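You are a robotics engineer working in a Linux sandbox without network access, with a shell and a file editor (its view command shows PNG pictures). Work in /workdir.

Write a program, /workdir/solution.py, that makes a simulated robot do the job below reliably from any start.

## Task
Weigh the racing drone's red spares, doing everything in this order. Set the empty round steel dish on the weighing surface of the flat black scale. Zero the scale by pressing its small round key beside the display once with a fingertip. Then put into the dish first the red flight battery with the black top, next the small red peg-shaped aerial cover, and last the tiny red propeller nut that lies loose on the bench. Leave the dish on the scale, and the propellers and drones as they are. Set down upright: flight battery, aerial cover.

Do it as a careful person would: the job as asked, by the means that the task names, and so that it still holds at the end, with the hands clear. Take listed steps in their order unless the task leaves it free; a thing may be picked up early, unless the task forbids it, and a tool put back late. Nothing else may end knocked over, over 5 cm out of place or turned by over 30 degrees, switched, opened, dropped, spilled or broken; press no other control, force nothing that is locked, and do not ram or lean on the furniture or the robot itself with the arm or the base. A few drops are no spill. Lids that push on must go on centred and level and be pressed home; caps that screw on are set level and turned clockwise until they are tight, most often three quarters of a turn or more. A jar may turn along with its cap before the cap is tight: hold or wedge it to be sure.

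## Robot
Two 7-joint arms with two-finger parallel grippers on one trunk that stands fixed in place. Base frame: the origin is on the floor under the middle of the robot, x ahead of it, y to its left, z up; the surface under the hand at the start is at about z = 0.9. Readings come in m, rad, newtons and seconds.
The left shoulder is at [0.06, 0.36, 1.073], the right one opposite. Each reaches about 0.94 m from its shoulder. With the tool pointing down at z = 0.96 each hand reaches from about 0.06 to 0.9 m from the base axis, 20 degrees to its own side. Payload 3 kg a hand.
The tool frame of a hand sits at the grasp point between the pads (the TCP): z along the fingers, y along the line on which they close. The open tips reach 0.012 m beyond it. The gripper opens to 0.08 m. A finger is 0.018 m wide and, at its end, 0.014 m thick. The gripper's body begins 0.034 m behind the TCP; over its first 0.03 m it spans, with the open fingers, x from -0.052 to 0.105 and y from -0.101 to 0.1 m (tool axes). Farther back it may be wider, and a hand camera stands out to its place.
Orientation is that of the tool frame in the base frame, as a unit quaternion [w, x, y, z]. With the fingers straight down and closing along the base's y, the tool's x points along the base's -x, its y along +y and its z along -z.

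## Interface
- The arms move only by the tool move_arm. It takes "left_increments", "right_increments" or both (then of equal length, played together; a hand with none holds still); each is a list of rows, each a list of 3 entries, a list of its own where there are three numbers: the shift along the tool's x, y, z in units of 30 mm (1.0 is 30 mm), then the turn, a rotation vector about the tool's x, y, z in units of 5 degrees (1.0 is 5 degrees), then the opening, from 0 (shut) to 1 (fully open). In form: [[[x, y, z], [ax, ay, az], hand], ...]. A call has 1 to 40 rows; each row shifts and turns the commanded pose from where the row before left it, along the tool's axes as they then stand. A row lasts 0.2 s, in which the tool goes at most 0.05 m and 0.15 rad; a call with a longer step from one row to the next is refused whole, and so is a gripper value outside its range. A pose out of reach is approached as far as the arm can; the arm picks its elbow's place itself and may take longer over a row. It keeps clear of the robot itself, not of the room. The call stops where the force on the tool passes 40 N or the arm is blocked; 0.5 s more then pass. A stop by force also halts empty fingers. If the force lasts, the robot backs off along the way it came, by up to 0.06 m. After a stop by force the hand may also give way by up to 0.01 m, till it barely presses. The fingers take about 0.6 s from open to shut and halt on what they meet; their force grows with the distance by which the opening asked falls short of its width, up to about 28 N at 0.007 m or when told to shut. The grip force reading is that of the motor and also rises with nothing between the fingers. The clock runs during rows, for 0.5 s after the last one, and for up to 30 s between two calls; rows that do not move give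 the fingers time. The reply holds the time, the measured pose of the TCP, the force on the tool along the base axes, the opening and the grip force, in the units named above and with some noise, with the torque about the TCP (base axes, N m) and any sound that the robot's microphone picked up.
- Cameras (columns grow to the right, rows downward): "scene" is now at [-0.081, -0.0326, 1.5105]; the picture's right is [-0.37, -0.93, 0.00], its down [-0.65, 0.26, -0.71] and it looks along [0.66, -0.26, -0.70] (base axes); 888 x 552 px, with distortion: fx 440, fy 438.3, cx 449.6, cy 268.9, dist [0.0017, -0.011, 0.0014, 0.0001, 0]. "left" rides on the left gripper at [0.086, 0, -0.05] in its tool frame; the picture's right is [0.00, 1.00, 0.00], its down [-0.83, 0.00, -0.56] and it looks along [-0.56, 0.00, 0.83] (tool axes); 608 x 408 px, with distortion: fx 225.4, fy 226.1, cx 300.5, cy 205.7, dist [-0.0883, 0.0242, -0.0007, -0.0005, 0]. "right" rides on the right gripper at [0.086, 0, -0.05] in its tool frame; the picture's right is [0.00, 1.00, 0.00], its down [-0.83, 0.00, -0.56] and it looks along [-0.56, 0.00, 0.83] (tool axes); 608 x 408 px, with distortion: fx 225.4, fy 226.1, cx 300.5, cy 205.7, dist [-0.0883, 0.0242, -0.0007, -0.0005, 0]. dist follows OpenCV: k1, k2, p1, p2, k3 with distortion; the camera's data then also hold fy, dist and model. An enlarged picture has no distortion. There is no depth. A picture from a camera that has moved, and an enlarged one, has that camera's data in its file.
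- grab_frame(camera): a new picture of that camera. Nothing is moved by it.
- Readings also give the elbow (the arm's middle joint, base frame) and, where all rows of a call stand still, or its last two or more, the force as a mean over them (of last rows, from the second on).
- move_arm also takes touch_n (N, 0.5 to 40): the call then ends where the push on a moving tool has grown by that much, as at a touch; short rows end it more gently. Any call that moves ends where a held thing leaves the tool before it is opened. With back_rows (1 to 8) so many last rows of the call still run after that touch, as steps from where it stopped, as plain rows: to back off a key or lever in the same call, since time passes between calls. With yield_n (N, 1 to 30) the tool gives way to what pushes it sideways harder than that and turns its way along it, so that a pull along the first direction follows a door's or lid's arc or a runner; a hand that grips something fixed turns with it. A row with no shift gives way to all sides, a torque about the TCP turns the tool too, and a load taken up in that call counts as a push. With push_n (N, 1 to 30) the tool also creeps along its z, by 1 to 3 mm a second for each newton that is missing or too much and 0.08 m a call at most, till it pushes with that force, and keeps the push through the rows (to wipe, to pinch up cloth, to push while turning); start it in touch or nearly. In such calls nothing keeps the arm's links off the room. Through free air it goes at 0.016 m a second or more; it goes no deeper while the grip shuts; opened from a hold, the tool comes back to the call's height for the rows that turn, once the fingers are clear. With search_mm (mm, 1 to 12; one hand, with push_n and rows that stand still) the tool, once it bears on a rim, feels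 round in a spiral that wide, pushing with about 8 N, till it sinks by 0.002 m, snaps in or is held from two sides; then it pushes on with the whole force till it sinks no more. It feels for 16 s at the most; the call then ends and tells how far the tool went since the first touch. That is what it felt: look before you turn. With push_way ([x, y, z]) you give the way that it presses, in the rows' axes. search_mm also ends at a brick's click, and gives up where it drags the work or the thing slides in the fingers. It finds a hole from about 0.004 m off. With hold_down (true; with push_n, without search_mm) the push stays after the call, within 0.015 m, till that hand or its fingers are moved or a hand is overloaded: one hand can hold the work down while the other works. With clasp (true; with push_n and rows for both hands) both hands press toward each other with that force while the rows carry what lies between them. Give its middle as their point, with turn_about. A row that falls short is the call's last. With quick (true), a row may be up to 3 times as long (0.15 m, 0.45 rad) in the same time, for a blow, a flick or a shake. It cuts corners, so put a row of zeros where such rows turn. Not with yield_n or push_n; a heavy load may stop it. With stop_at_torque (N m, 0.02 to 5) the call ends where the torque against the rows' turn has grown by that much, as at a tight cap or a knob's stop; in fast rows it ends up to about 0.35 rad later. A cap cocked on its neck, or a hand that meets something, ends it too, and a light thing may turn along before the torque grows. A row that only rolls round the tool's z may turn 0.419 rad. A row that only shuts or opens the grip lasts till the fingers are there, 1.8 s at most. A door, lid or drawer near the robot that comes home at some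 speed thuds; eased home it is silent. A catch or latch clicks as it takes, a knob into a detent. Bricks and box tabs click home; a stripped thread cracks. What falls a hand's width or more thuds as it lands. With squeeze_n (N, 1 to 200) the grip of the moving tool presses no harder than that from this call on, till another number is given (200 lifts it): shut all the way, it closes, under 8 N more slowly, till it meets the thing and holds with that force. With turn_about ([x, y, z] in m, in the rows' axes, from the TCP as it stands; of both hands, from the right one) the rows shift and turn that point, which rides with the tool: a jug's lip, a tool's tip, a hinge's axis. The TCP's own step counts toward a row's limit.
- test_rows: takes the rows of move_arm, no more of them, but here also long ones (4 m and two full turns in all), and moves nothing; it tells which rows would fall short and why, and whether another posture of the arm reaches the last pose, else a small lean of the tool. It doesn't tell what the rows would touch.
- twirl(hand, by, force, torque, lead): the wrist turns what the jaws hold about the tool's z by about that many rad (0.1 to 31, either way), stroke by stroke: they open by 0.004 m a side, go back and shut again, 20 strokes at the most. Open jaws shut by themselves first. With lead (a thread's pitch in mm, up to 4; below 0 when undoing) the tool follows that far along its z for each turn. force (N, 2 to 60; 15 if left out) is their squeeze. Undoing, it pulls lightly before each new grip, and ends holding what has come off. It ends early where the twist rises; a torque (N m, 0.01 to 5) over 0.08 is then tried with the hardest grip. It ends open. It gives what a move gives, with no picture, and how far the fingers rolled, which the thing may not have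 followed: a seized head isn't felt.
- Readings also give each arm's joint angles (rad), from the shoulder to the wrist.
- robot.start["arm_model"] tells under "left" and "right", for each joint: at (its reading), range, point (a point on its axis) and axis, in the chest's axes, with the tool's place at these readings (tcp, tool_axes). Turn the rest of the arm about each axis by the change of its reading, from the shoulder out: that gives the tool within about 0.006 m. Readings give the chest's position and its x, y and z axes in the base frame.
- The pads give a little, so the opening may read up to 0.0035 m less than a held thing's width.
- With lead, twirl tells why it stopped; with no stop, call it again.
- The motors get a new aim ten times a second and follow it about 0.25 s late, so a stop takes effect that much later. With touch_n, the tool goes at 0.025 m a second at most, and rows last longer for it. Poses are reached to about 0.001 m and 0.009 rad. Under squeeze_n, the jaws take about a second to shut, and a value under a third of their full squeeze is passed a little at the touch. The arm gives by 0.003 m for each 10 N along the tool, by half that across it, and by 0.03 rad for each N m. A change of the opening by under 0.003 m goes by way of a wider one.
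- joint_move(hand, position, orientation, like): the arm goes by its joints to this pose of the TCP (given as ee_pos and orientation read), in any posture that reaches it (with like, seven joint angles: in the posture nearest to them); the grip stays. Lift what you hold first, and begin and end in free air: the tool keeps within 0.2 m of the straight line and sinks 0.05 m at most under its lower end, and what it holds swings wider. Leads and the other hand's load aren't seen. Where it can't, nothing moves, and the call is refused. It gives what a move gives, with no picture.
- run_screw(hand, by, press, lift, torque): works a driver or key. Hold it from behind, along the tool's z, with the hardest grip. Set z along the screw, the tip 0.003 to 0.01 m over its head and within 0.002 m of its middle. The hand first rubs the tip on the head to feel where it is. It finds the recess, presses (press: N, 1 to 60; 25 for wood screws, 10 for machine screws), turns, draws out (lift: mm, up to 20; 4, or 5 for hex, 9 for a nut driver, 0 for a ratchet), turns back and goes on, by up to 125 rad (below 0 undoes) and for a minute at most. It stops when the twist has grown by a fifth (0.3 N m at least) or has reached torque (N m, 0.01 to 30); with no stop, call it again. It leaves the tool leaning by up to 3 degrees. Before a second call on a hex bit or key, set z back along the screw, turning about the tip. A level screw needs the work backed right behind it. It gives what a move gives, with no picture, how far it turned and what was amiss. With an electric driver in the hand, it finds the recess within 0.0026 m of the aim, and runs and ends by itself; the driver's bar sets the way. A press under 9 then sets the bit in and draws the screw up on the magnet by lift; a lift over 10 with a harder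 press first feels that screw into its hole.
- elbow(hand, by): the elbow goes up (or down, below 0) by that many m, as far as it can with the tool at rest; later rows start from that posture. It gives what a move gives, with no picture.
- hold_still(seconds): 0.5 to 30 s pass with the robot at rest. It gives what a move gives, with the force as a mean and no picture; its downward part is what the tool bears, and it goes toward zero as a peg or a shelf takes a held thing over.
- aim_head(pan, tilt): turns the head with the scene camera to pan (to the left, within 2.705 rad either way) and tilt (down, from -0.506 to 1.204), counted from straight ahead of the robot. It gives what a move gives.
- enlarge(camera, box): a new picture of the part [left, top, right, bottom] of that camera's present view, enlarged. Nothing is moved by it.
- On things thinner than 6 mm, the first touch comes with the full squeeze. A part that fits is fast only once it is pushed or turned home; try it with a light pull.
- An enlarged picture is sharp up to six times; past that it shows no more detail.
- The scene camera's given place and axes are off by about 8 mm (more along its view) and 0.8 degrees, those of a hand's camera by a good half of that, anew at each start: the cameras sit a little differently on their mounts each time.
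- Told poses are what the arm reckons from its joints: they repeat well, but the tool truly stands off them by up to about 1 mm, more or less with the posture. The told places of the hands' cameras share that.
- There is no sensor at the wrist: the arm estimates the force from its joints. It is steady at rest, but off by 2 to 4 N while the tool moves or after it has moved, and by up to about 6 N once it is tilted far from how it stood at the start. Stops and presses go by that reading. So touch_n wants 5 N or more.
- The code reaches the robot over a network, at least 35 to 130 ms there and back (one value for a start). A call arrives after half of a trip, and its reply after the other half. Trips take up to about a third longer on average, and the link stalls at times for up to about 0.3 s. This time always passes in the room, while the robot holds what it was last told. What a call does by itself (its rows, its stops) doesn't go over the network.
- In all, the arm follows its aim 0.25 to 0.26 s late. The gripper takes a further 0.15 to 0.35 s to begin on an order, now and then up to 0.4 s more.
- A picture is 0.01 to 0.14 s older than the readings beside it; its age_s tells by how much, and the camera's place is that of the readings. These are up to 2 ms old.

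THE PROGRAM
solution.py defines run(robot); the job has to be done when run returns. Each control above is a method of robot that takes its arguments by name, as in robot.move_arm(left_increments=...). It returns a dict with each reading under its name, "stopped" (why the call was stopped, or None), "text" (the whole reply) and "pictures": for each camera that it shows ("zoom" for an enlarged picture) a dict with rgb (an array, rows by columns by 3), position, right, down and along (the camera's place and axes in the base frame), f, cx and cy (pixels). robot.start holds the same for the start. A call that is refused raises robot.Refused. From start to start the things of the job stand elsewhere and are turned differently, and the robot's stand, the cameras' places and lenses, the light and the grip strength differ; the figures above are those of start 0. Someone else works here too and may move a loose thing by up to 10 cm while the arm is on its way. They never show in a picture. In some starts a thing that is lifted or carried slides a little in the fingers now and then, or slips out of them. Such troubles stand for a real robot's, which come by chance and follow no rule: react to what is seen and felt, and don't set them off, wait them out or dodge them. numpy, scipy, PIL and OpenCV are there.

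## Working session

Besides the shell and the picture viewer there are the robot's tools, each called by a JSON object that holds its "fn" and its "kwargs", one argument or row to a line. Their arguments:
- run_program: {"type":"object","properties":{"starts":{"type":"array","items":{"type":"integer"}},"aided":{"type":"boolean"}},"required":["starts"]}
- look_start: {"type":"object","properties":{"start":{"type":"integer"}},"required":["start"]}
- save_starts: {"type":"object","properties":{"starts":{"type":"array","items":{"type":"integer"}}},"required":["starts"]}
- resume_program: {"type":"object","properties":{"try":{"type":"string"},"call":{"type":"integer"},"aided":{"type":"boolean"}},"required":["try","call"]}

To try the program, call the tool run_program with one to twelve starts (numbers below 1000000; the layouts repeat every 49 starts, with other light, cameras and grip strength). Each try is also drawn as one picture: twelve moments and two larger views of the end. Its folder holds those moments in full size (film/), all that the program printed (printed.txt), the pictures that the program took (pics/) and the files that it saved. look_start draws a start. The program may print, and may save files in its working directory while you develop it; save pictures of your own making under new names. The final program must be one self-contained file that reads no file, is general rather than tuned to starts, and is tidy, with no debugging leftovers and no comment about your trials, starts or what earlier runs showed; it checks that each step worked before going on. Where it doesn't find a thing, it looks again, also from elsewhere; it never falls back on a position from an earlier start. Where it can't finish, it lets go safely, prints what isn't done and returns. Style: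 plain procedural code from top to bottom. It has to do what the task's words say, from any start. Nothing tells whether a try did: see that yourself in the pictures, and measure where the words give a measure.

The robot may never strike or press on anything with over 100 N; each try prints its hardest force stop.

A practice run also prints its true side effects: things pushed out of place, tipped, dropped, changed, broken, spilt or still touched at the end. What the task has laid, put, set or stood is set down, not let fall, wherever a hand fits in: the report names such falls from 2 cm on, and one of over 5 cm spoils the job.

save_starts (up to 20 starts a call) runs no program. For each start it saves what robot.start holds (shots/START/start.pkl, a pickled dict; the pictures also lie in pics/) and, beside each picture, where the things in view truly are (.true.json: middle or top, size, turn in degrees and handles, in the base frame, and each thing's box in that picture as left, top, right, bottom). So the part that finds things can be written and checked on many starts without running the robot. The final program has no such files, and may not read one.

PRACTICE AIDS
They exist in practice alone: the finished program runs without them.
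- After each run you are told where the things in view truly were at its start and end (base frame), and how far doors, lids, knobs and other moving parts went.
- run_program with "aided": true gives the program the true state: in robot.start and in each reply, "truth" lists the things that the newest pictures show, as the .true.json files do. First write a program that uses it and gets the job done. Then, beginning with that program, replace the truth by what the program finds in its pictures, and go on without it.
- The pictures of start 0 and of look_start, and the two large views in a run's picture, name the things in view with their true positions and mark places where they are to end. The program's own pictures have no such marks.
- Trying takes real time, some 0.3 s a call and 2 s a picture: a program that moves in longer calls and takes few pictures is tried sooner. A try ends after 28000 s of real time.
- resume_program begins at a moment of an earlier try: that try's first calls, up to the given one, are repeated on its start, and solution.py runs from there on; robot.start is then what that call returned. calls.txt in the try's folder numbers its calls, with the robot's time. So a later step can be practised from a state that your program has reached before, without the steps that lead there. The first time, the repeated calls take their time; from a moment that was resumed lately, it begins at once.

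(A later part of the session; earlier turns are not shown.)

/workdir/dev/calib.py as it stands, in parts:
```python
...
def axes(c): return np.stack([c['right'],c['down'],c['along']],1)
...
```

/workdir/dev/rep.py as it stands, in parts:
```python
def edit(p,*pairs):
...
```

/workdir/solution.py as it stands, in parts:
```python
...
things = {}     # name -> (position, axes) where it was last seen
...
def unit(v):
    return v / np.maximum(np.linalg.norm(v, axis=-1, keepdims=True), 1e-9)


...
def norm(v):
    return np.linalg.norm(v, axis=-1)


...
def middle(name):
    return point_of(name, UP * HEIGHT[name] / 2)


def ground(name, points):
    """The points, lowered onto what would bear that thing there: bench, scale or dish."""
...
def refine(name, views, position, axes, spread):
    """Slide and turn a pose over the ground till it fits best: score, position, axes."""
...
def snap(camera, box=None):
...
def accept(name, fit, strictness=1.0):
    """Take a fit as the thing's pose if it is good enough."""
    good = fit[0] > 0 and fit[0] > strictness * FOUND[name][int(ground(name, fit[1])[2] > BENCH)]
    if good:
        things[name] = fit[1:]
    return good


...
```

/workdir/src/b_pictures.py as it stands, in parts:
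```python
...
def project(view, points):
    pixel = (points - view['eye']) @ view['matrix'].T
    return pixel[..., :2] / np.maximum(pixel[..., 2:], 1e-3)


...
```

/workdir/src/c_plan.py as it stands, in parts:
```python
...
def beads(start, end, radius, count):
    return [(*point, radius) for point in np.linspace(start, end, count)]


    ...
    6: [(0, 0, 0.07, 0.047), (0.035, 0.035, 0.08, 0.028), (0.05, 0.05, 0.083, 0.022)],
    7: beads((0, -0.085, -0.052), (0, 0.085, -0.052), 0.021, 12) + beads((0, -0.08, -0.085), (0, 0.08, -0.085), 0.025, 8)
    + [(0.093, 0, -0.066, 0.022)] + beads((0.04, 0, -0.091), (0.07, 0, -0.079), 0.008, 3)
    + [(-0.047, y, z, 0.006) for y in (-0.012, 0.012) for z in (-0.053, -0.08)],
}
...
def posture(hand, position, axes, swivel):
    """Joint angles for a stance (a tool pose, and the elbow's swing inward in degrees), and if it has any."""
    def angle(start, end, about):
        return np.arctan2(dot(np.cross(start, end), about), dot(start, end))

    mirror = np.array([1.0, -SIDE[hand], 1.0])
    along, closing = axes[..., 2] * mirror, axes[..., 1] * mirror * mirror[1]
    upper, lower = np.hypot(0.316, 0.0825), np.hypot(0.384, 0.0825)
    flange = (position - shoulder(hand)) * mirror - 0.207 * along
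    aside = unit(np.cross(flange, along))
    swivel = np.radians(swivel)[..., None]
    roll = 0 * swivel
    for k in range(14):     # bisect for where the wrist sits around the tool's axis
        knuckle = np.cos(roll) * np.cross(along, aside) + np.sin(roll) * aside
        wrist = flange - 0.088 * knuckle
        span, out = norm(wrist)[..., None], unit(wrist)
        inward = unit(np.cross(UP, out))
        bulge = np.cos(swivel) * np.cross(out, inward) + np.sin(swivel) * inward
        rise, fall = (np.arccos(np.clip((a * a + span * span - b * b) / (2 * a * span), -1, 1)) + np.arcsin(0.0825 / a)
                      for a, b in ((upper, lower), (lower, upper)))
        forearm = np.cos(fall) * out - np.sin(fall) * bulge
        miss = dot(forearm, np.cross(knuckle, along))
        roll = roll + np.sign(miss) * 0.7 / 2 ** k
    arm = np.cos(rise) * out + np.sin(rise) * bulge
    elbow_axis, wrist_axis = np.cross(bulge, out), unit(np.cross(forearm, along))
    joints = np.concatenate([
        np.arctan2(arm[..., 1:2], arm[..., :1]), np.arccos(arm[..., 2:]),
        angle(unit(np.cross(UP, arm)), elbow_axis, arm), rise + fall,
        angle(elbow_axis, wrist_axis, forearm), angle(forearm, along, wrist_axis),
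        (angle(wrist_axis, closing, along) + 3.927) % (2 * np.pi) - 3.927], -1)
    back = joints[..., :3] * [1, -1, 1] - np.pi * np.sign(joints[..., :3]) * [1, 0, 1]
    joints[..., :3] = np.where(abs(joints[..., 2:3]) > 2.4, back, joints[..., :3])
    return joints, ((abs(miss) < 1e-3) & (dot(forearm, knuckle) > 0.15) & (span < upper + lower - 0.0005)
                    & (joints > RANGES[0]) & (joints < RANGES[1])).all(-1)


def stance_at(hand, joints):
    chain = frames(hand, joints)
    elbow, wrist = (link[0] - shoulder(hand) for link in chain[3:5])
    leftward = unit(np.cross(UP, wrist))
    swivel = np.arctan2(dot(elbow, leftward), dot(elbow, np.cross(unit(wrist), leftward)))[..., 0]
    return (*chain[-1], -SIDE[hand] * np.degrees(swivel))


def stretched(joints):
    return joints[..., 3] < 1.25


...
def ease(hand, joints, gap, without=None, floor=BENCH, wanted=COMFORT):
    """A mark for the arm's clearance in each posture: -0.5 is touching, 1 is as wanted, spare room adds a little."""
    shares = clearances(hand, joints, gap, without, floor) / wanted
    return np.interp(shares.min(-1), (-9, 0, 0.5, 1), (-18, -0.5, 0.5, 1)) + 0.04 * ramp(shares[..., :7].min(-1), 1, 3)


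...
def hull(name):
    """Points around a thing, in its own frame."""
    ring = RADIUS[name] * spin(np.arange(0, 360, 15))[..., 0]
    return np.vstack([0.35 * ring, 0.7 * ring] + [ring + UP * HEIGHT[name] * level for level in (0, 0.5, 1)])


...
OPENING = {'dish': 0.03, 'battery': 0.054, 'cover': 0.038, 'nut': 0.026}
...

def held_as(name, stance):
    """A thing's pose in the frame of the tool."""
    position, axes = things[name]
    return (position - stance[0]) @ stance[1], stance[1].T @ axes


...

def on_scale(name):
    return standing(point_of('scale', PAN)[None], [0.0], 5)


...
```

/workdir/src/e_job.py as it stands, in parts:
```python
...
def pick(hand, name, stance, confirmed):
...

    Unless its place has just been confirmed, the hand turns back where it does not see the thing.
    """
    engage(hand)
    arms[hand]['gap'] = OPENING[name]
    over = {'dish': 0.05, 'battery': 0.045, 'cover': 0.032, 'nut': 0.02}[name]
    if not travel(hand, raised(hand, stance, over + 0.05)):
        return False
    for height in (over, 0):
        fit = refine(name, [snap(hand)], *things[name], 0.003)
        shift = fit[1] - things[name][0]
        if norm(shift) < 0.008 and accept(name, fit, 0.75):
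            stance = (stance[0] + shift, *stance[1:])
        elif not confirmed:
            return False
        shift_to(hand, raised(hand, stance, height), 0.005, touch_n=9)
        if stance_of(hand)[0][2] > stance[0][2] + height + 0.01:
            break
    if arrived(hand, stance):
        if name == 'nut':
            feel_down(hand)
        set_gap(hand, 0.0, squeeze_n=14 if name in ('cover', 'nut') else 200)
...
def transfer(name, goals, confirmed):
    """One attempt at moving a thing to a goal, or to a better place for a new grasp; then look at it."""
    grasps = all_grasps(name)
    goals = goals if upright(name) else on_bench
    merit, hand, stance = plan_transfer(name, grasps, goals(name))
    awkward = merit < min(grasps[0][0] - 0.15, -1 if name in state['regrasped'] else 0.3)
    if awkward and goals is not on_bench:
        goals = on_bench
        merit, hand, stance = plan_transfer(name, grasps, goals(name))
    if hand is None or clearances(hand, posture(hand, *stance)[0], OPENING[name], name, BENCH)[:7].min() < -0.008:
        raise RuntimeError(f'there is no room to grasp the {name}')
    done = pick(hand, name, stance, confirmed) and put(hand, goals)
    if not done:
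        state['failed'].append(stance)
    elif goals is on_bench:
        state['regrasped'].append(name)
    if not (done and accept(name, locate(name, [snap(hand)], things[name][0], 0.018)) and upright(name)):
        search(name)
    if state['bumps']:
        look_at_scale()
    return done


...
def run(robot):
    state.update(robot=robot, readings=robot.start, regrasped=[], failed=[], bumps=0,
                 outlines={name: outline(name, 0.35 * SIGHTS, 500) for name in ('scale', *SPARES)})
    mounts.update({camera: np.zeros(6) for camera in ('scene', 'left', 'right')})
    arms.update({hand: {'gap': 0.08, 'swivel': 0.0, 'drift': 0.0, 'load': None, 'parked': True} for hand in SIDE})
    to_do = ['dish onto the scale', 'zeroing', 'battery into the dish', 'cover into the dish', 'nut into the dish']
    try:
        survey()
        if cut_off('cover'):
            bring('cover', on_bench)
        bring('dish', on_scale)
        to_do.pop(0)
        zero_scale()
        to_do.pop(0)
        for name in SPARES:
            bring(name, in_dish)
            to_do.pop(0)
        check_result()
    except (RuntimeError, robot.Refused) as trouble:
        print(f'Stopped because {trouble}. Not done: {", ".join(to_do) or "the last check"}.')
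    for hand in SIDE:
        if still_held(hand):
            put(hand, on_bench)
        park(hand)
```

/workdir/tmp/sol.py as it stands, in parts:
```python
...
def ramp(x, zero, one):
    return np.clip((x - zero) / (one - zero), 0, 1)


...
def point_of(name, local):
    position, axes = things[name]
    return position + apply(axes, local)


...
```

```bash
cd /workdir && cat src/b_pictures.py; cat src/z_dev.py
```

```text
# ---------------------------------------------------------------- pictures

def make_view(camera, picture):
    """An undistorted picture with its camera's data and a mask of the usable pixels."""
    lens = np.array([[picture['f'], 0, picture['cx']],
                     [0, picture.get('fy', picture['f']), picture['cy']], [0, 0, 1.0]])
    distortion = np.array(picture.get('dist', np.zeros(5)), float)
    rgb = cv2.undistort(np.asarray(picture['rgb'], np.uint8), lens, distortion)
    view = {'camera': camera, 'lens': lens, 'rgb': rgb, 'seen': np.ones(rgb.shape[:2], np.uint8),
            'enough': 0.6, 'position': np.array(picture['position'], float),
            'axes': np.column_stack([picture['right'], picture['down'], picture['along']])}
    correct_mount(view)
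    return view


def correct_mount(view):
    error = mounts[view['camera']]
    view['eye'] = view['position'] + view['axes'] @ error[:3]
    view['matrix'] = view['lens'] @ (view['axes'] @ Rotation.from_rotvec(error[3:]).as_matrix()).T


def project(view, points):
    pixel = (points - view['eye']) @ view['matrix'].T
    return pixel[..., :2] / np.maximum(pixel[..., 2:], 1e-3)


def pixels(view, points):
    """Rows and columns of points in a view, and which of them it shows."""
    pixel = project(view, points).round().astype(int)
    height, width = view['seen'].shape
    row, column = pixel[..., 1].clip(0, height - 1), pixel[..., 0].clip(0, width - 1)
    return row, column, (row == pixel[..., 1]) & (column == pixel[..., 0]) & (view['seen'][row, column] > 0)


def mask_fingers(view, position, axes, gap):
    for side in (-1, 1):
        corners = np.array([(x, side * (gap / 2 + y), z)
                            for z, wide, thick in ((0.013, 0.011, 0.017), (-0.034, 0.015, 0.045))
                            for x in (-wide, wide) for y in (-0.002, thick)])
        outline = cv2.convexHull(project(view, position + corners @ axes.T).astype(np.int32))
        cv2.fillConvexPoly(view['seen'], outline, 0)


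def mask_load(name, view):
    """A copy of a view without the things that stand on this one; less of it then has to show."""
    view = dict(view, seen=view['seen'].copy())
    for other, (foot, _) in things.items():
        if foot[2] > things[name][0][2] + 0.01 and norm(foot - things[name][0]) < RADIUS[name]:
            corners = project(view, point_of(other, 1.1 * hull(other))).astype(np.int32)
            cv2.fillConvexPoly(view['seen'], cv2.convexHull(corners), 0)
            view['enough'] = 0.15
    return view


def calibrate(views):
    """Find how the cameras sit on their mounts: rays to the same feature have to meet."""
    sift, features = cv2.SIFT_create(contrastThreshold=0.015, enable_precise_upscale=True), []
    for view in views:
        grey = 255 * (cv2.cvtColor(view['rgb'], cv2.COLOR_RGB2GRAY) / 255) ** 0.7
        keys, codes = sift.detectAndCompute(grey.astype(np.uint8), view['seen'])
        features.append(([(*key.pt, 1) for key in keys], np.sqrt(codes / codes.sum(1, keepdims=True))))
    pairs, spots = [], []
    for i, j in itertools.combinations(range(len(views)), 2):
        if norm(views[i]['eye'] - views[j]['eye']) > 0.02:
            for best, second in cv2.BFMatcher().knnMatch(features[i][1], features[j][1], k=2):
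                if best.distance < 0.75 * second.distance:
                    pairs.append((i, j))
                    spots.append((features[i][0][best.queryIdx], features[j][0][best.trainIdx]))
    pairs, spots = np.array(pairs), np.array(spots)

    def misses(errors):
        mounts.update(zip(mounts, errors.reshape(3, 6)))
        for view in views:
            correct_mount(view)
        rays = unit(apply(np.linalg.inv([view['matrix'] for view in views])[pairs], spots))
        base = np.diff(np.array([view['eye'] for view in views])[pairs], axis=1)
        skew = dot(np.cross(rays[:, 0], rays[:, 1]), base[:, 0])[:, 0]
        return np.r_[225 * skew / norm(norm(np.cross(base, rays))), errors / 0.02]

    errors = np.zeros(18)
    for limit in (10, 1.5, 0.8):
        good = abs(misses(errors)[:len(pairs)]) < limit
        pairs, spots = pairs[good], spots[good]
        errors = least_squares(misses, errors, loss='soft_l1', f_scale=0.3, x_scale=0.005).x
    misses(errors)


def white_balance(views):
    """Channel gains that give the bench, which fills most of these views, its beige."""
    points = lattice(np.arange(0.35, 0.85, 0.01), np.arange(-0.3, 0.3, 0.01), [BENCH])
    colours = []
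    for view in views:
        row, column, shown = pixels(view, points)
        colours.append(view['rgb'][row, column][shown] + 0.5)
    colours = np.vstack(colours)
    colours = colours[(colours[:, 1] > 105) & (colours[:, 1] < 215)]
    return np.median((colours[:, 1:2] + [14, 0, -21]) / colours, 0).astype(np.float32)


RED, DARK, PALE, GREEN, GLOSSY, BARE, NOT_RED, PLAIN = range(8)


def balanced(view):
    return cv2.GaussianBlur(view['rgb'].astype(np.float32), (0, 0), 0.7) * gains[view['camera']]


def classify(view):
    """Give each pixel its share in the classes above."""
    r, g, b = cv2.split(balanced(view))
    tinge = g - (r + b) / 2
    red = ramp((r - 1.5 * g + 0.5 * b) / (r + 25), 0.1, 0.38)
    bare = (ramp((r - b) / np.minimum(0.2 * g + 3, 17), 0.75, 1.25) * ramp(r - b, 60, 50)
            * ramp(abs(tinge - 3), 11, 7) * ramp(g, 32, 45) * (1 - red))
    grey = (1 - bare) * (1 - red)
    dark = grey * ramp(g, 110, 60)
    green = ramp(tinge, 3, 8) * ramp(g - r, 0, 5) * ramp(g - r, 40, 30) * ramp(g, 60, 90)
    view['classes'] = (255 * cv2.merge([
        red, dark, (1 - red) * ramp(g, 60, 100), green, (grey * (1 - green) + dark) / 2,
        bare, 1 - red, (1 - red) * (1 - 0.7 * grey * ramp(g, 80, 45))])).astype(np.uint8)


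def edges(view):
    """Each pixel's edge as a complex number: its strength, at twice the angle at which it runs."""
    light = cv2.GaussianBlur(np.log(balanced(view)[..., 1] + 30), (0, 0), 0.6)
    run = cv2.Sobel(light, -1, 0, 1) - 1j * cv2.Sobel(light, -1, 1, 0)
    return ndimage.gaussian_filter(ramp(abs(run), 0.05, 0.3) * np.exp(2j * np.angle(run)), 1.5)


# ---------------------------------------------------------------- the map of the clutter

def stereo_points(first, second):
    """Points on whatever is not bare bench, from two views side by side."""
    base = second['eye'] - first['eye']
    right, focal = unit(base), 300
    down = unit(np.cross(first['matrix'][2], right))
    level = np.array([[focal, 0, 500], [0, focal, 270], [0, 0, 1]]) @ [right, down, np.cross(right, down)]
    pair = [cv2.warpPerspective((255 * ramp(balanced(view), 0, 255) ** 0.6).astype(np.uint8),
                                level @ np.linalg.inv(view['matrix']), (900, 540)) for view in (first, second)]
    matcher = cv2.StereoSGBM_create(0, 96, 5, 300, 2400, 1, uniquenessRatio=12, speckleWindowSize=60,
                                    speckleRange=1, mode=cv2.STEREO_SGBM_MODE_HH)
    shift = np.zeros(pair[0].shape[:2])
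    for top in range(0, 512, 128):      # in overlapping strips, which takes far less memory
        shift[top + 14:top + 142] = matcher.compute(*(image[top:top + 156] for image in pair))[14:142] / 16
    row, column = np.nonzero(shift > 15)
    depth = focal * norm(base) / shift[row, column]
    points = first['eye'] + depth[:, None] * np.c_[column, row, np.ones(len(row))] @ np.linalg.inv(level).T
    for view in (first, second):
        row, column, shown = pixels(view, points)
        points = points[shown & (ndimage.maximum_filter(view['classes'][..., BARE], 3)[row, column] < 128)]
    return points


def cells_of(points):
    index = ((points - CORNER) / CELL).round().astype(int).clip(0, CELLS - 1)
    return index[..., 0], index[..., 1], index[..., 2]


def seen_through(views, points):
    """In how many of the views bare bench shows at these points."""
    count = np.zeros(len(points), int)
    for view in views:
        row, column, shown = pixels(view, points)
        count += shown & (ndimage.minimum_filter(view['classes'][..., BARE], 3)[row, column] > 128)
    return count


def map_heights(views):
    """The height of the clutter over each cell of the bench, and where the bench is bare."""
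    hits, votes = np.zeros(CELLS, np.uint8), np.zeros(CELLS, np.uint8)
    for first, second in zip(views[::2], views[1::2]):
        points = stereo_points(first, second)
        hit = np.zeros(CELLS, np.uint8)
        hit[cells_of(points[((points > CORNER) & (points < CORNER + CELL * CELLS)).all(1)])] = 1
        hits += hit
        votes += ndimage.maximum_filter(hit, (1, 1, 3))
    cells = np.argwhere((votes >= 2) & (2 * hits > ndimage.maximum_filter(hits, (1, 1, 5))))
    cells = cells[seen_through(views, CORNER + CELL * cells) < 3]
    cells = cells[KDTree(cells).query_ball_point(cells, 2, np.inf, return_length=True) > 6]
    state['heights'] = np.zeros(CELLS[:2])
    np.maximum.at(state['heights'], (cells[:, 0], cells[:, 1]), CELL * cells[:, 2])
    state['bare'] = seen_through(views, bench_cells().reshape(-1, 3)).reshape(CELLS[:2]) >= 3


def bench_cells():
    return CORNER + CELL * lattice(range(CELLS[0]), range(CELLS[1]), [0]).reshape(*CELLS[:2], 3)


def map_clutter():
    """Take the things of the job out of the map, and tabulate the distance to what is left."""
    heights, bare = state['heights'], state['bare']
    for name, (position, _) in things.items():
        if name == 'scale':
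            under = distance_to(name, bench_cells()) < 0.008
        else:
            under = norm(bench_cells() - position) < RADIUS[name] + (0.005 if name == 'cover' else 0.012)
        low = under & (heights < min(HEIGHT[name] + 0.035, 0.082))
        heights[low], bare[low] = 0, True
        patches = ndimage.label(heights, np.ones((3, 3)))[0]
        heights[~np.isin(patches, patches[~under])] = 0     # what is higher stays only if it reaches in from outside
    low = heights < 0.06                                    # lone spikes on low clutter are noise
    heights[low] = np.minimum(heights, ndimage.percentile_filter(heights, 75, 5).clip(CELL))[low]
    np.maximum(heights, ndimage.grey_closing(heights * (heights > 0.1), 5), out=heights)     # so are holes in tall clutter
    unseen = ndimage.distance_transform_edt(~bare & (heights == 0), CELL) > 0.014
    unseen[:np.argmax(bare.mean(1) > 0.6) + 15] = False     # the free space before the bench's front edge
    heights[unseen] = 0.3                                   # what could not be measured counts as tall
    levels, squares = CELL * np.arange(CELLS[2], dtype=np.float32), np.ones(CELLS, np.float32)
    for k, level in enumerate(levels):
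        aside = ndimage.distance_transform_edt(heights < max(level, CELL) - CELL / 2, CELL).astype(np.float32)
        if not aside.all():
            np.minimum(squares[..., k:], aside[..., None] ** 2 + (levels[k:] - level) ** 2, out=squares[..., k:])
    state['room'] = np.sqrt(squares, out=squares)


# ---------------------------------------------------------------- finding the things

def outline(name, eyes, rays):
    """Cast rays from each eye (in the thing's frame) at a thing.

    Gives the points where they hit it or just pass it, and the class that a picture should show
    there; rays that pass far off come last, with the class -1.
    """
    margin = {'scale': 0.008, 'battery': 0.005}.get(name, 0.0035)
    centre = UP * HEIGHT[name] / 2
    reach = np.hypot(RADIUS[name] * (1.25 if name == 'scale' else 1), centre[2]) + margin
    sight = unit(centre - eyes)[:, None]
    across = unit(np.cross(sight, [0.31, 0.53, 0.79]))
    k = np.random.default_rng(0).permutation(rays)[:, None]
    points = centre + reach * np.sqrt(k / rays) * (np.cos(2.39996 * k) * across
                                                   + np.sin(2.39996 * k) * np.cross(sight, across))
    way = unit(points - eyes[:, None])
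    points = points - reach * way
    nearest, miss = points.copy(), np.ones(points.shape[:2])
    for _ in range(32):
        distance = solid(name, points)
        closer = distance < miss
        nearest[closer], miss[closer] = points[closer], distance[closer]
        points += way * (np.maximum(distance, reach / 25) * (distance > 1e-4))[..., None]
    x, y, z = np.moveaxis(nearest, -1, 0)
    paint, backdrop = RED, NOT_RED
    if name == 'scale':
        paint, backdrop = np.where((abs(x - DISPLAY[0]) < 0.0125) & (abs(y) < 0.03), GREEN, GLOSSY), BARE
    elif name == 'battery':
        label = (abs(y) > 0.016) & (abs(x) < 0.0155)
        black = (abs(z - 0.0355) > 0.033) | (label & (abs(z - 0.039) > 0.023))
        paint, backdrop = np.where(black, DARK, np.where(label, PALE, RED)), PLAIN
    paint = np.where(miss <= 1e-4, paint, np.where(miss < margin, backdrop, -1))
    order = np.argsort(paint < 0, axis=1, kind='stable')[:, :(paint >= 0).sum(1).max()]
    return np.take_along_axis(nearest, order[..., None], 1), np.take_along_axis(paint, order, 1)


def agreement(view, positions, axes, points, paint):
    """How well one view shows an outline in each of these poses: 0 to 1, or -1 out of sight."""
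    row, column, shown = pixels(view, positions[:, None] + points @ axes.transpose(0, 2, 1))
    value = view['classes'][row, column, paint]
    score, weights, around = 0, 1e-6, 1
    for kind in np.flatnonzero(np.bincount(paint.ravel() + 1)[1:]):
        used = shown & (paint == kind)
        area = used.sum(1)
        share = (value * used).sum(1) / np.maximum(255 * area, 1)
        if kind >= BARE:
            around = {BARE: 0.7 + 0.3 * share, NOT_RED: share ** 2, PLAIN: np.sqrt(share)}[kind]
        else:
            weight = (paint == kind).sum(1) * {RED: 3, GREEN: 10}.get(kind, 1)
            weight = np.sqrt(weight) if kind in (RED, DARK, PALE) else weight
            score, weights = score + weight * np.log(0.05 + 0.95 * share), weights + weight
    in_sight = (shown & (paint >= 0)).sum(1) > view['enough'] * (paint >= 0).sum(1)
    return np.where(in_sight, np.exp(score / weights) * around, -1)


def consensus(scores):
    """The mean over the better views, since others may be blocked; two at least, if there are two."""
    scores = -np.sort(-np.array(scores), 0)
    needed = np.maximum(np.ceil((scores >= 0).sum(0) * 0.6), min(2, len(scores)))
    return (scores.clip(0) * (np.arange(len(scores))[:, None] < needed)).sum(0) / needed


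def resting_poses(name):
    """The ways a thing can rest: its axes, and the height of its middle over the ground."""
    yaws = {'scale': range(0, 360, 15), 'battery': range(0, 180, 20)}.get(name, [0])
    poses = [(spin(yaw), HEIGHT[name] / 2) for yaw in yaws]
    lying = {'battery': [(90, 0, 0.019), (90, 90, 0.019)], 'cover': [(100, 0, 0.01)]}.get(name, [])
    return poses + [(turn('ZYZ', yaw, tip, roll), height)
                    for tip, roll, height in lying for yaw in range(0, 360, 30)]


def locate_dish(views, near, reach):
    """The best fit of the dish. As it mirrors what is around it, only its rim and the edge of its floor count."""
    ring = spin(np.arange(0, 360, 8))[..., 0]
    circles = np.r_[RADIUS['dish'] * ring + UP * HEIGHT['dish'], DISH_FLOOR[0] * ring[::2] + UP * DISH_FLOOR[1]]

    def edge_shares(view, spots):
        edge = edges(view)
        for part in np.array_split(spots, len(spots) // 2000 + 1):
            points = part[:, None] + circles
            row, column, shown = pixels(view, points)
            tangent = (project(view, points + 0.01 * np.cross(UP, circles)) - project(view, points)) @ [1, 1j]
            along = (edge[row, column] * np.exp(-2j * np.angle(tangent))).real * shown
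            yield np.where(shown.mean(1) > 0.5, along.sum(1).clip(0) / (shown.sum(1) + 1), -1)

    for step in (0.005, 0.001):
        ticks = np.arange(-reach, reach, step)
        spots = ground('dish', near + lattice(ticks, ticks, [0]))
        score = consensus([np.concatenate(list(edge_shares(view, spots))) for view in views])
        near, reach = spots[score.argmax()], step
    return score.max(), near, np.eye(3)


def refine(name, views, position, axes, spread):
    """Slide and turn a pose over the ground till it fits best: score, position, axes."""
    if name == 'dish':
        return locate_dish(views, position, 0.015)
    centre = UP * HEIGHT[name] / 2
    pivot = position + axes @ centre
    views = [view for view in views if pixels(view, pivot)[2]] or views
    swing = 0.1 if name == 'scale' else 0.25 * (name == 'battery' or axes[2, 2] < 0.9)
    for shrink in (1, 0.7, 0.45, 0.3, 0.15):
        angles = np.unique(np.linspace(-swing, swing, 5)) * shrink
        turned = Rotation.from_rotvec(angles[:, None] * UP).as_matrix() @ axes
        which = np.arange(150) % len(turned)
        pivots = pivot + np.cross(rng.normal(size=(150, 3)), UP) * spread * shrink
        pivots[:len(turned)] = pivot
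        scores = []
        for view in views:
            points, paint = outline(name, (view['eye'] - pivot) @ turned + centre, 500 + 3000 // len(views))
            scores.append(agreement(view, pivots - turned[which] @ centre, turned[which], points[which], paint[which]))
        score = consensus(scores)
        pivot, axes = pivots[score.argmax()], turned[which[score.argmax()]]
    return score.max(), pivot - axes @ centre, axes


def plug_at_foot(views, position, axes):
    """A pose of the lying battery, turned end for end unless the yellow plug shows at its foot."""
    ticks = np.arange(-0.024, 0.025, 0.003)
    end, yellow = lattice(ticks, ticks, [0, 0.005, 0.01]), np.zeros(2)
    for view in views:
        row, column, shown = pixels(view, position + np.array([end, UP * HEIGHT['battery'] - end]) @ axes.T)
        r, g, b = np.moveaxis(balanced(view)[row, column], -1, 0)
        yellow += (shown & (g > 0.72 * r) & (g > 1.5 * b + 10)).sum(1)
    if yellow[1] > yellow[0]:
        return position + HEIGHT['battery'] * axes[:, 2], axes * [-1, 1, -1]
    return position, axes


def locate(name, views, near, reach):
    """The best fit of a thing within reach of a point: its score, position and axes."""
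    if name == 'dish':
        return locate_dish(views, near, reach)
    step = min(RADIUS[name] / 3, 0.012 if name == 'scale' else 0.006)
    ticks = np.arange(-reach, reach, step)
    spots = ground(name, near + lattice(ticks, ticks, [0]))
    kind, hints, looks = GLOSSY if name == 'scale' else RED, 0, 0
    for view in views:
        row, column, shown = pixels(view, spots + UP * min(HEIGHT[name] / 2, 0.025))
        hint = (shown & (view['classes'][row, column, kind] > 80)).reshape(len(ticks), -1)
        hints = hints + ndimage.maximum_filter(hint, 9 if name == 'battery' else 3).ravel() * shown
        looks = looks + shown
    clutter = ndimage.minimum_filter(state['heights'], 5)[cells_of(spots)[:2]]
    spots = spots[(hints >= 0.41 * looks) & (clutter < HEIGHT[name] + 0.02)]
    if not len(spots):
        return 0, None, None
    views = sorted(views, key=lambda view: -pixels(view, spots)[2].mean())
    rests = resting_poses(name)
    axes = np.repeat([rest[0] for rest in rests], len(spots), 0)
    positions = np.vstack([spots + UP * rest[1] for rest in rests]) - axes @ (UP * HEIGHT[name] / 2)
    points, paint = state['outlines'][name]
    for count, used in ((100, views[:4]), (400, views)):
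        score = []
        for part in np.array_split(np.arange(len(axes)), len(axes) // 1500 + 1):
            sides = [(apply(axes[part].transpose(0, 2, 1), view['eye'] - positions[part]) @ SIGHTS.T).argmax(1)
                     for view in used]
            score.append(consensus([agreement(view, positions[part], axes[part], points[k, :count], paint[k, :count])
                                    for view, k in zip(used, sides)]))
        best = np.argsort(-np.concatenate(score))[:800]
        positions, axes = positions[best], axes[best]
    fits = []
    while len(positions) and len(fits) < 3:
        fits.append(refine(name, views, positions[0], axes[0], step))
        other = (norm(positions - positions[0]) > RADIUS[name]) | (abs(axes[:, 2] - axes[0, 2]).max(1) > 0.5)
        positions, axes = positions[other], axes[other]
    state['fits'] = fits  #DEBUG
    score, position, axes = max(fits, key=lambda fit: fit[0])
    if name == 'battery' and axes[2, 2] < 0.5:
        position, axes = plug_at_foot(views, position, axes)
    return score, position, axes




# ---- development shim
import pickle, time, traceback
np.set_printoptions(precision=3, suppress=True, linewidth=220)
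_LOG = open('log.txt', 'w')
_T = {}; _V = []; _S = []
_N = {'scale': 'kitchen scale', 'dish': 'steel parts dish', 'battery': 'flight battery', 'cover': 'aerial cover', 'nut': 'propeller nut'}
def _log(*a):
    print('%5.0f' % state['readings']['time'], *a, file=_LOG, flush=True)
def _desc(h, st):
    if st is None: return 'None'
    y, b, l = Rotation.from_matrix(st[1] @ np.diag([-1., 1, -1])).as_euler('ZXY', degrees=True)
    return '%s %s y%.0f l%.0f b%.0f s%.0f' % (h[0], np.round(st[0], 4).tolist(), y, l, b, st[2])
def _true(n):
    t = _T.get(_N[n])
    return '' if not t else 'TRUE %s yaw %s tilt %s foot %s' % (t['centre'], t.get('yaw'), t.get('tilt'), t['foot_top_z'][0])
class _Robot:
    def __init__(s, r): s.r = r; s.start = r.start; s.Refused = r.Refused; s.n = 0
    def __getattr__(s, k):
        def f(**a):
            s.n += 1
            try: r = getattr(s.r, k)(**a)
            except s.Refused as e:
                _log('   REFUSED', k, e); raise
            for t in r.get('truth') or []:
                if t['name'] == 'propeller nut':
                    c = t['centre']; near = any(arms[h]['load'] and arms[h]['load'][0] == 'nut' and norm(stance_of(h)[0] - c) < .03 for h in arms)
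                    if not (near or c[2] < .925 or ('steel parts dish' in _T and norm(np.subtract(c, _T['steel parts dish']['centre'])) < .07)): continue
                o = _T.get(t['name']); held = [_N[arms[h]['load'][0]] for h in arms if arms[h]['load']]
                if o and t['name'] in _N.values() and t['name'] not in held and norm(np.subtract(o['centre'], t['centre'])) > .004: _log('SHIFT', t['name'], o['centre'], t['centre'], t.get('tilt'))
                _T[t['name']] = t
            if k in ('move_arm', 'joint_move', 'elbow') and gains:
                h = a.get('hand') or list(a)[0].split('_')[0]; state['readings'] = r; st = stance_of(h)
                q = reading(h, 'joint angles'); F = frames(h, q); u = unit(F[4][0] - F[0][0]); e = F[3][0] - F[0][0]; l = unit(np.cross(UP, u))
                _log('   #%d' % s.n, k[0], _desc(h, st), 'sw%.0f' % (-SIDE[h] * np.degrees(np.arctan2(e @ l, e @ np.cross(u, l)))), 'q', ','.join('%.1f' % x for x in q[:4]), 'gap', r[h + '_finger_gap'], 'F', r[h + '_wrist_force'], r['stopped'] or '', *[l for l in r['text'].split('\n') if 'heard' in l])
            return r
        return f
def _wrap(name, before=None, after=None):
    g = globals()[name]
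    def f(*a, **k):
        if before: _log(name, before(*a, **k))
        r = g(*a, **k)
        if after: _log(name, '->', after(r, *a, **k))
        return r
    globals()[name] = f
def _fit(r, n, fit, *a):
    if fit[1] is None: return n + ' nothing'
    return '%s %s %.2f %s z%s yaw %.0f %s' % (n, r, fit[0], fit[1] + fit[2][:, 2] * HEIGHT[n] / 2, np.round(fit[2][:, 2], 1), np.degrees(np.arctan2(fit[2][1, 0], fit[2][0, 0])), _true(n))
def _keep(v, *a):
    _V.append(({k: (cv2.imencode('.png', x)[1] if k in ('rgb', 'seen') else x) for k, x in v.items() if k not in ('classes', 'colour')}, dict(_T), dict(things), {h: (stance_of(h), dict(arms[h])) for h in SIDE}))
    held = [arms[h]['load'][0] for h in SIDE if arms[h]['load'] and h == v['camera']]
    if held: _log('HELD', held[0], middle(held[0]), _true(held[0]))
    return 'view %d %s' % (len(_V) - 1, v['camera'])
def _shares(h, n, st):
    if st is None: return ''
    return np.round(1000 * clearances(h, posture(h, *st)[0], OPENING[n] - .002, n, ground(n, st[0])[2])).astype(int)
_wrap('accept', after=_fit); _wrap('snap', after=_keep)
_wrap('pick', lambda h, n, st, k: '%s %s %s' % (n, _desc(h, st), _shares(h, n, st)), lambda r, *a: r)
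_wrap('put', lambda h, g: g.__name__, lambda r, *a: r); _wrap('search', lambda n: n); _wrap('nudge', lambda n: n); _wrap('lower', lambda h: _shares(h, arms[h]['load'][0], raised(h, stance_of(h), -.02)))
_wrap('plan_transfer', after=lambda r, n, g, *a: '%s %.2f of %.2f' % (n, r[0], g[0][0]))
_wrap('cut_off', after=lambda r, n: '%s %s' % (r, np.round(state['cut'], 2))); _wrap('read_display', after=lambda r: '%s %.2f' % (r, state['green'])); _wrap('press_key', after=lambda r: r)
_wrap('travel', after=lambda r, h, g: 'ok' if r else 'FAILED ' + _desc(h, g))
def _route(r, h, g):
    n = arms[h]['load'] and arms[h]['load'][0]; z = frames(h, r)[-1][0][:, 2]
    return '%s z %s %s %s' % (n, np.round(z if n else z.max(), 2), np.round(1000 * clearances(h, between(r, .03), float(reading(h, 'finger_gap')), n, BENCH).min(0)).astype(int), '%.0f' % (14 * load_room(h, between(r, .03)).min()) if n else '')
_wrap('route', after=_route)
_run = run
def run(robot):
    t = time.time()
    try: _run(_Robot(robot))
    except Exception: traceback.print_exc(); _log(traceback.format_exc())
    if 'dish' in things:
        c = project(state['head'], middle('dish') + UP * .02); state['robot'].enlarge(camera='scene', box=[int(c[0] - 89), int(c[1] - 55), int(c[0] + 89), int(c[1] + 55)])
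    for n in _N: _log('END', n, _true(n))
    _log('real %.0f cpu %.0f' % (time.time() - t, time.process_time()))
    pickle.dump((_V, dict(mounts), dict(gains), {k: state.get(k) for k in ('heights', 'bare')}), open('views.pkl', 'wb'))
```

```bash
cd /workdir && cp -r src tmp/src_044 && cat dev/rep.py && cat dev/drop.py && cat dev/sum.sh && cat dev/motor.py
```

```text
def edit(p,*pairs):
    s=open('src/'+p).read()
    for a,b in zip(pairs[::2],pairs[1::2]):
        if isinstance(a,tuple):
            i=s.index(a[0]);j=s.index(a[1],i+1) if a[1] else len(s);s=s[:i]+b+s[j:]
        else:
            assert s.count(a)==1,(s.count(a),a);s=s.replace(a,b)
    open('src/'+p,'w').write(s)

# ---- fault injection: let go of each named load once, somewhere on its way
_pass = pass_along; _R = np.random.default_rng()
def pass_along(hand, path, goal):
    n = arms[hand]['load'] and arms[hand]['load'][0]
    if n in _DROP and not (n == 'cover' and goal[0][2] < .965):
        _DROP.remove(n); k = int(len(path) * _R.uniform(.3, 1))
        _pass(hand, path[:k + 1], stance_at(hand, path[k])); _log('INJECT', n, stance_of(hand)[0])
        set_gap(hand, float(reading(hand, 'finger_gap')) + .007); set_gap(hand, 0.0); return
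    _pass(hand, path, goal)
#!/bin/bash
for d in "$@"; do echo "== $d"; grep -E "${P:-False|FAILED|search|nudge|INJECT|pick [a-z]|on_bench|lower|REFUSED|cut_off|SHIFT|left the tool|blocked|limit|Trace|real|thud}" $d/log.txt | sed -E 's/ +/ /g; s/TRUE/T/; s/z\[0\. 0\. 1\.\]//; s/\(the readings.*//; s/; the commanded.*//' | cut -c1-170; done
import pickle,sys,numpy as np
for r in sys.argv[1:]:
    try:V=pickle.load(open(r+'/views.pkl','rb'))[0]
    except Exception:continue
    out=[]
    for i in range(1,len(V)):
        for n,t in V[i][1].items():
            o=V[i-1][1].get(n)
            if o and 'motor' in n:
                d=np.linalg.norm(np.subtract(o['centre'],t['centre']))
                if d>.0015 or abs(o.get('now',0)-t.get('now',0))>1:out.append('v%d %s %.0fmm %.0fdeg'%(i,n.replace(' drone','').replace(' motor',''),d*1e3,t.get('now',0)-o.get('now',0)))
    if out:print(r[5:],'; '.join(out[:4]))
```

```bash
cd /workdir && cat > tmp/e.py <<'EOF'
import sys; sys.path.insert(0,'dev')
from rep import edit
edit('c_plan.py', '''def held_as(name, stance):''', '''def corrected(hand, name, stance, shift):
    """A grasp moved by a shift; a stretched arm stays up to 3 mm short of that where it would be cramped."""
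    positions = stance[0] + shift - np.linspace(0, min(norm(shift), 0.003), 4)[:, None] * unit(shift)
    joints = posture(hand, positions, stance[1], np.full(4, stance[2]))[0]
    merit = ease(hand, joints, OPENING[name], name, ground(name, middle(name))[2]).clip(max=0.5)
    return (positions[merit.argmax() if stretched(joints[0]) else 0], *stance[1:])


def held_as(name, stance):''')
edit('e_job.py', '''    for height in (over, 0):
        fit = refine(name, [snap(hand)], *things[name], 0.003)
        shift = fit[1] - things[name][0]
        if norm(shift) < 0.008 and accept(name, fit, 0.75):
            stance = (stance[0] + shift, *stance[1:])
''', '''    planned, seen = stance, things[name][0]
    for height in (over, 0):
        fit = refine(name, [snap(hand)], *things[name], 0.003)
        if norm(fit[1] - things[name][0]) < 0.008 and accept(name, fit, 0.75):
            stance = corrected(hand, name, planned, things[name][0] - seen)
''')
EOF
python tmp/e.py && ./build.sh dev && awk 'length>120 {print FILENAME":"FNR": "length}' src/[a-y]_*.py
cat > dev/unused.py <<'EOF'
import ast,collections,sys,builtins
t=ast.parse(open('solution.py').read())
loads=collections.Counter(n.id for n in ast.walk(t) if isinstance(n,ast.Name) and isinstance(n.ctx,ast.Load))
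top=set()
for n in t.body:
    if isinstance(n,ast.FunctionDef): top.add(n.name)
    elif isinstance(n,ast.Assign):
        top|={m.id for x in n.targets for m in ast.walk(x) if isinstance(m,ast.Name)}
    elif isinstance(n,(ast.Import,ast.ImportFrom)): top|={a.asname or a.name for a in n.names}
print('unused top',[n for n in top if not loads[n]])
for f in t.body:
    if isinstance(f,ast.FunctionDef):
        st={n.id for n in ast.walk(f) if isinstance(n,ast.Name) and isinstance(n.ctx,ast.Store)}|{a.arg for a in ast.walk(f) if isinstance(a,ast.arg)}|{g.name for g in ast.walk(f) if isinstance(g,ast.FunctionDef) and g is not f}|{h.name for h in ast.walk(f) if isinstance(h,ast.ExceptHandler) and h.name}
        ld={n.id for n in ast.walk(f) if isinstance(n,ast.Name) and isinstance(n.ctx,ast.Load)}
        if st-ld-{'_'}: print(f.name,'unused',st-ld-{'_'})
        if ld-st-top-set(dir(builtins)): print(f.name,'undefined',ld-st-top-set(dir(builtins)))
        if st&top: print(f.name,'shadows',st&top)
EOF
./build.sh final && python dev/unused.py; ./build.sh dev
```

```text
1648 solution.py
src/b_pictures.py:202: 123
src/c_plan.py:22: 121
1567 solution.py
unused top []
mask_fingers shadows {'outline'}
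edges shadows {'run'}
refine shadows {'swing'}
posture shadows {'lower'}
on_scale unused {'name'}
1648 solution.py
```

```bash
cd /workdir && cat > tmp/e.py <<'EOF'
import sys; sys.path.insert(0,'dev')
from rep import edit
edit('b_pictures.py',
'''        outline = cv2.convexHull(project(view, position + corners @ axes.T).astype(np.int32))
        cv2.fillConvexPoly(view['seen'], outline, 0)
''','''        mask(view, position + corners @ axes.T)
''',
'''def mask_fingers(view, position, axes, gap):
''','''def mask(view, points):
    """Mark the part of a view that these points enclose as unusable."""
    cv2.fillConvexPoly(view['seen'], cv2.convexHull(project(view, points).astype(np.int32)), 0)


def mask_fingers(view, position, axes, gap):
''',
'''            corners = project(view, point_of(other, 1.1 * hull(other))).astype(np.int32)
            cv2.fillConvexPoly(view['seen'], cv2.convexHull(corners), 0)
''','''            mask(view, point_of(other, 1.1 * hull(other)))
''',
'''    run = cv2.Sobel(light, -1, 0, 1) - 1j * cv2.Sobel(light, -1, 1, 0)
    return ndimage.gaussian_filter(ramp(abs(run), 0.05, 0.3) * np.exp(2j * np.angle(run)), 1.5)
''','''    edge = cv2.Sobel(light, -1, 0, 1) - 1j * cv2.Sobel(light, -1, 1, 0)
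    return ndimage.gaussian_filter(ramp(abs(edge), 0.05, 0.3) * np.exp(2j * np.angle(edge)), 1.5)
''',
'''    np.maximum(heights, ndimage.grey_closing(heights * (heights > 0.1), 5), out=heights)     # so are holes in tall clutter
''','''    tall = heights * (heights > 0.1)                        # so are holes in tall clutter
    np.maximum(heights, ndimage.grey_closing(tall, 5), out=heights)
''',
'''    swing = 0.1 if name == 'scale' else''','''    play = 0.1 if name == 'scale' else''',
'np.linspace(-swing, swing, 5)','np.linspace(-play, play, 5)',
'''def correct_mount(view):
''','''def correct_mount(view):
    """Work out a view's eye and projection from how its camera truly sits."""
''')
edit('c_plan.py',
'''    7: beads((0, -0.085, -0.052), (0, 0.085, -0.052), 0.021, 12) + beads((0, -0.08, -0.085), (0, 0.08, -0.085), 0.025, 8)
''','''    7: beads((0, -0.085, -0.052), (0, 0.085, -0.052), 0.021, 12)
    + beads((0, -0.08, -0.085), (0, 0.08, -0.085), 0.025, 8)
''',
'upper, lower = np.hypot','upper, fore = np.hypot',
'((upper, lower), (lower, upper))','((upper, fore), (fore, upper))',
'span < upper + lower','span < upper + fore',
'''def on_scale(name):
''','''def on_scale(_name):
    """Goals in the middle of the weighing surface."""
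''',
'''def stance_at(hand, joints):
''','''def stance_at(hand, joints):
    """The stance that these joint angles give."""
''')
s=open('src/c_plan.py').read().replace("state['regrasped']","state['set_aside']");open('src/c_plan.py','w').write(s)
s=open('src/e_job.py').read().replace("state['regrasped']","state['set_aside']").replace("regrasped=[]","set_aside=[]");open('src/e_job.py','w').write(s)
EOF
python tmp/e.py && grep -l regrasped dev/* src/* ; sed -i 's/regrasped/set_aside/g' dev/*.py; awk 'length>120 {print FILENAME":"FNR": "length}' src/[a-y]_*.py; ./build.sh final && python dev/unused.py; ./build.sh dev
```

```text
dev/m10.py
dev/m11.py
dev/resume.py
1575 solution.py
unused top ['run']
on_scale unused {'_name'}
1656 solution.py
```

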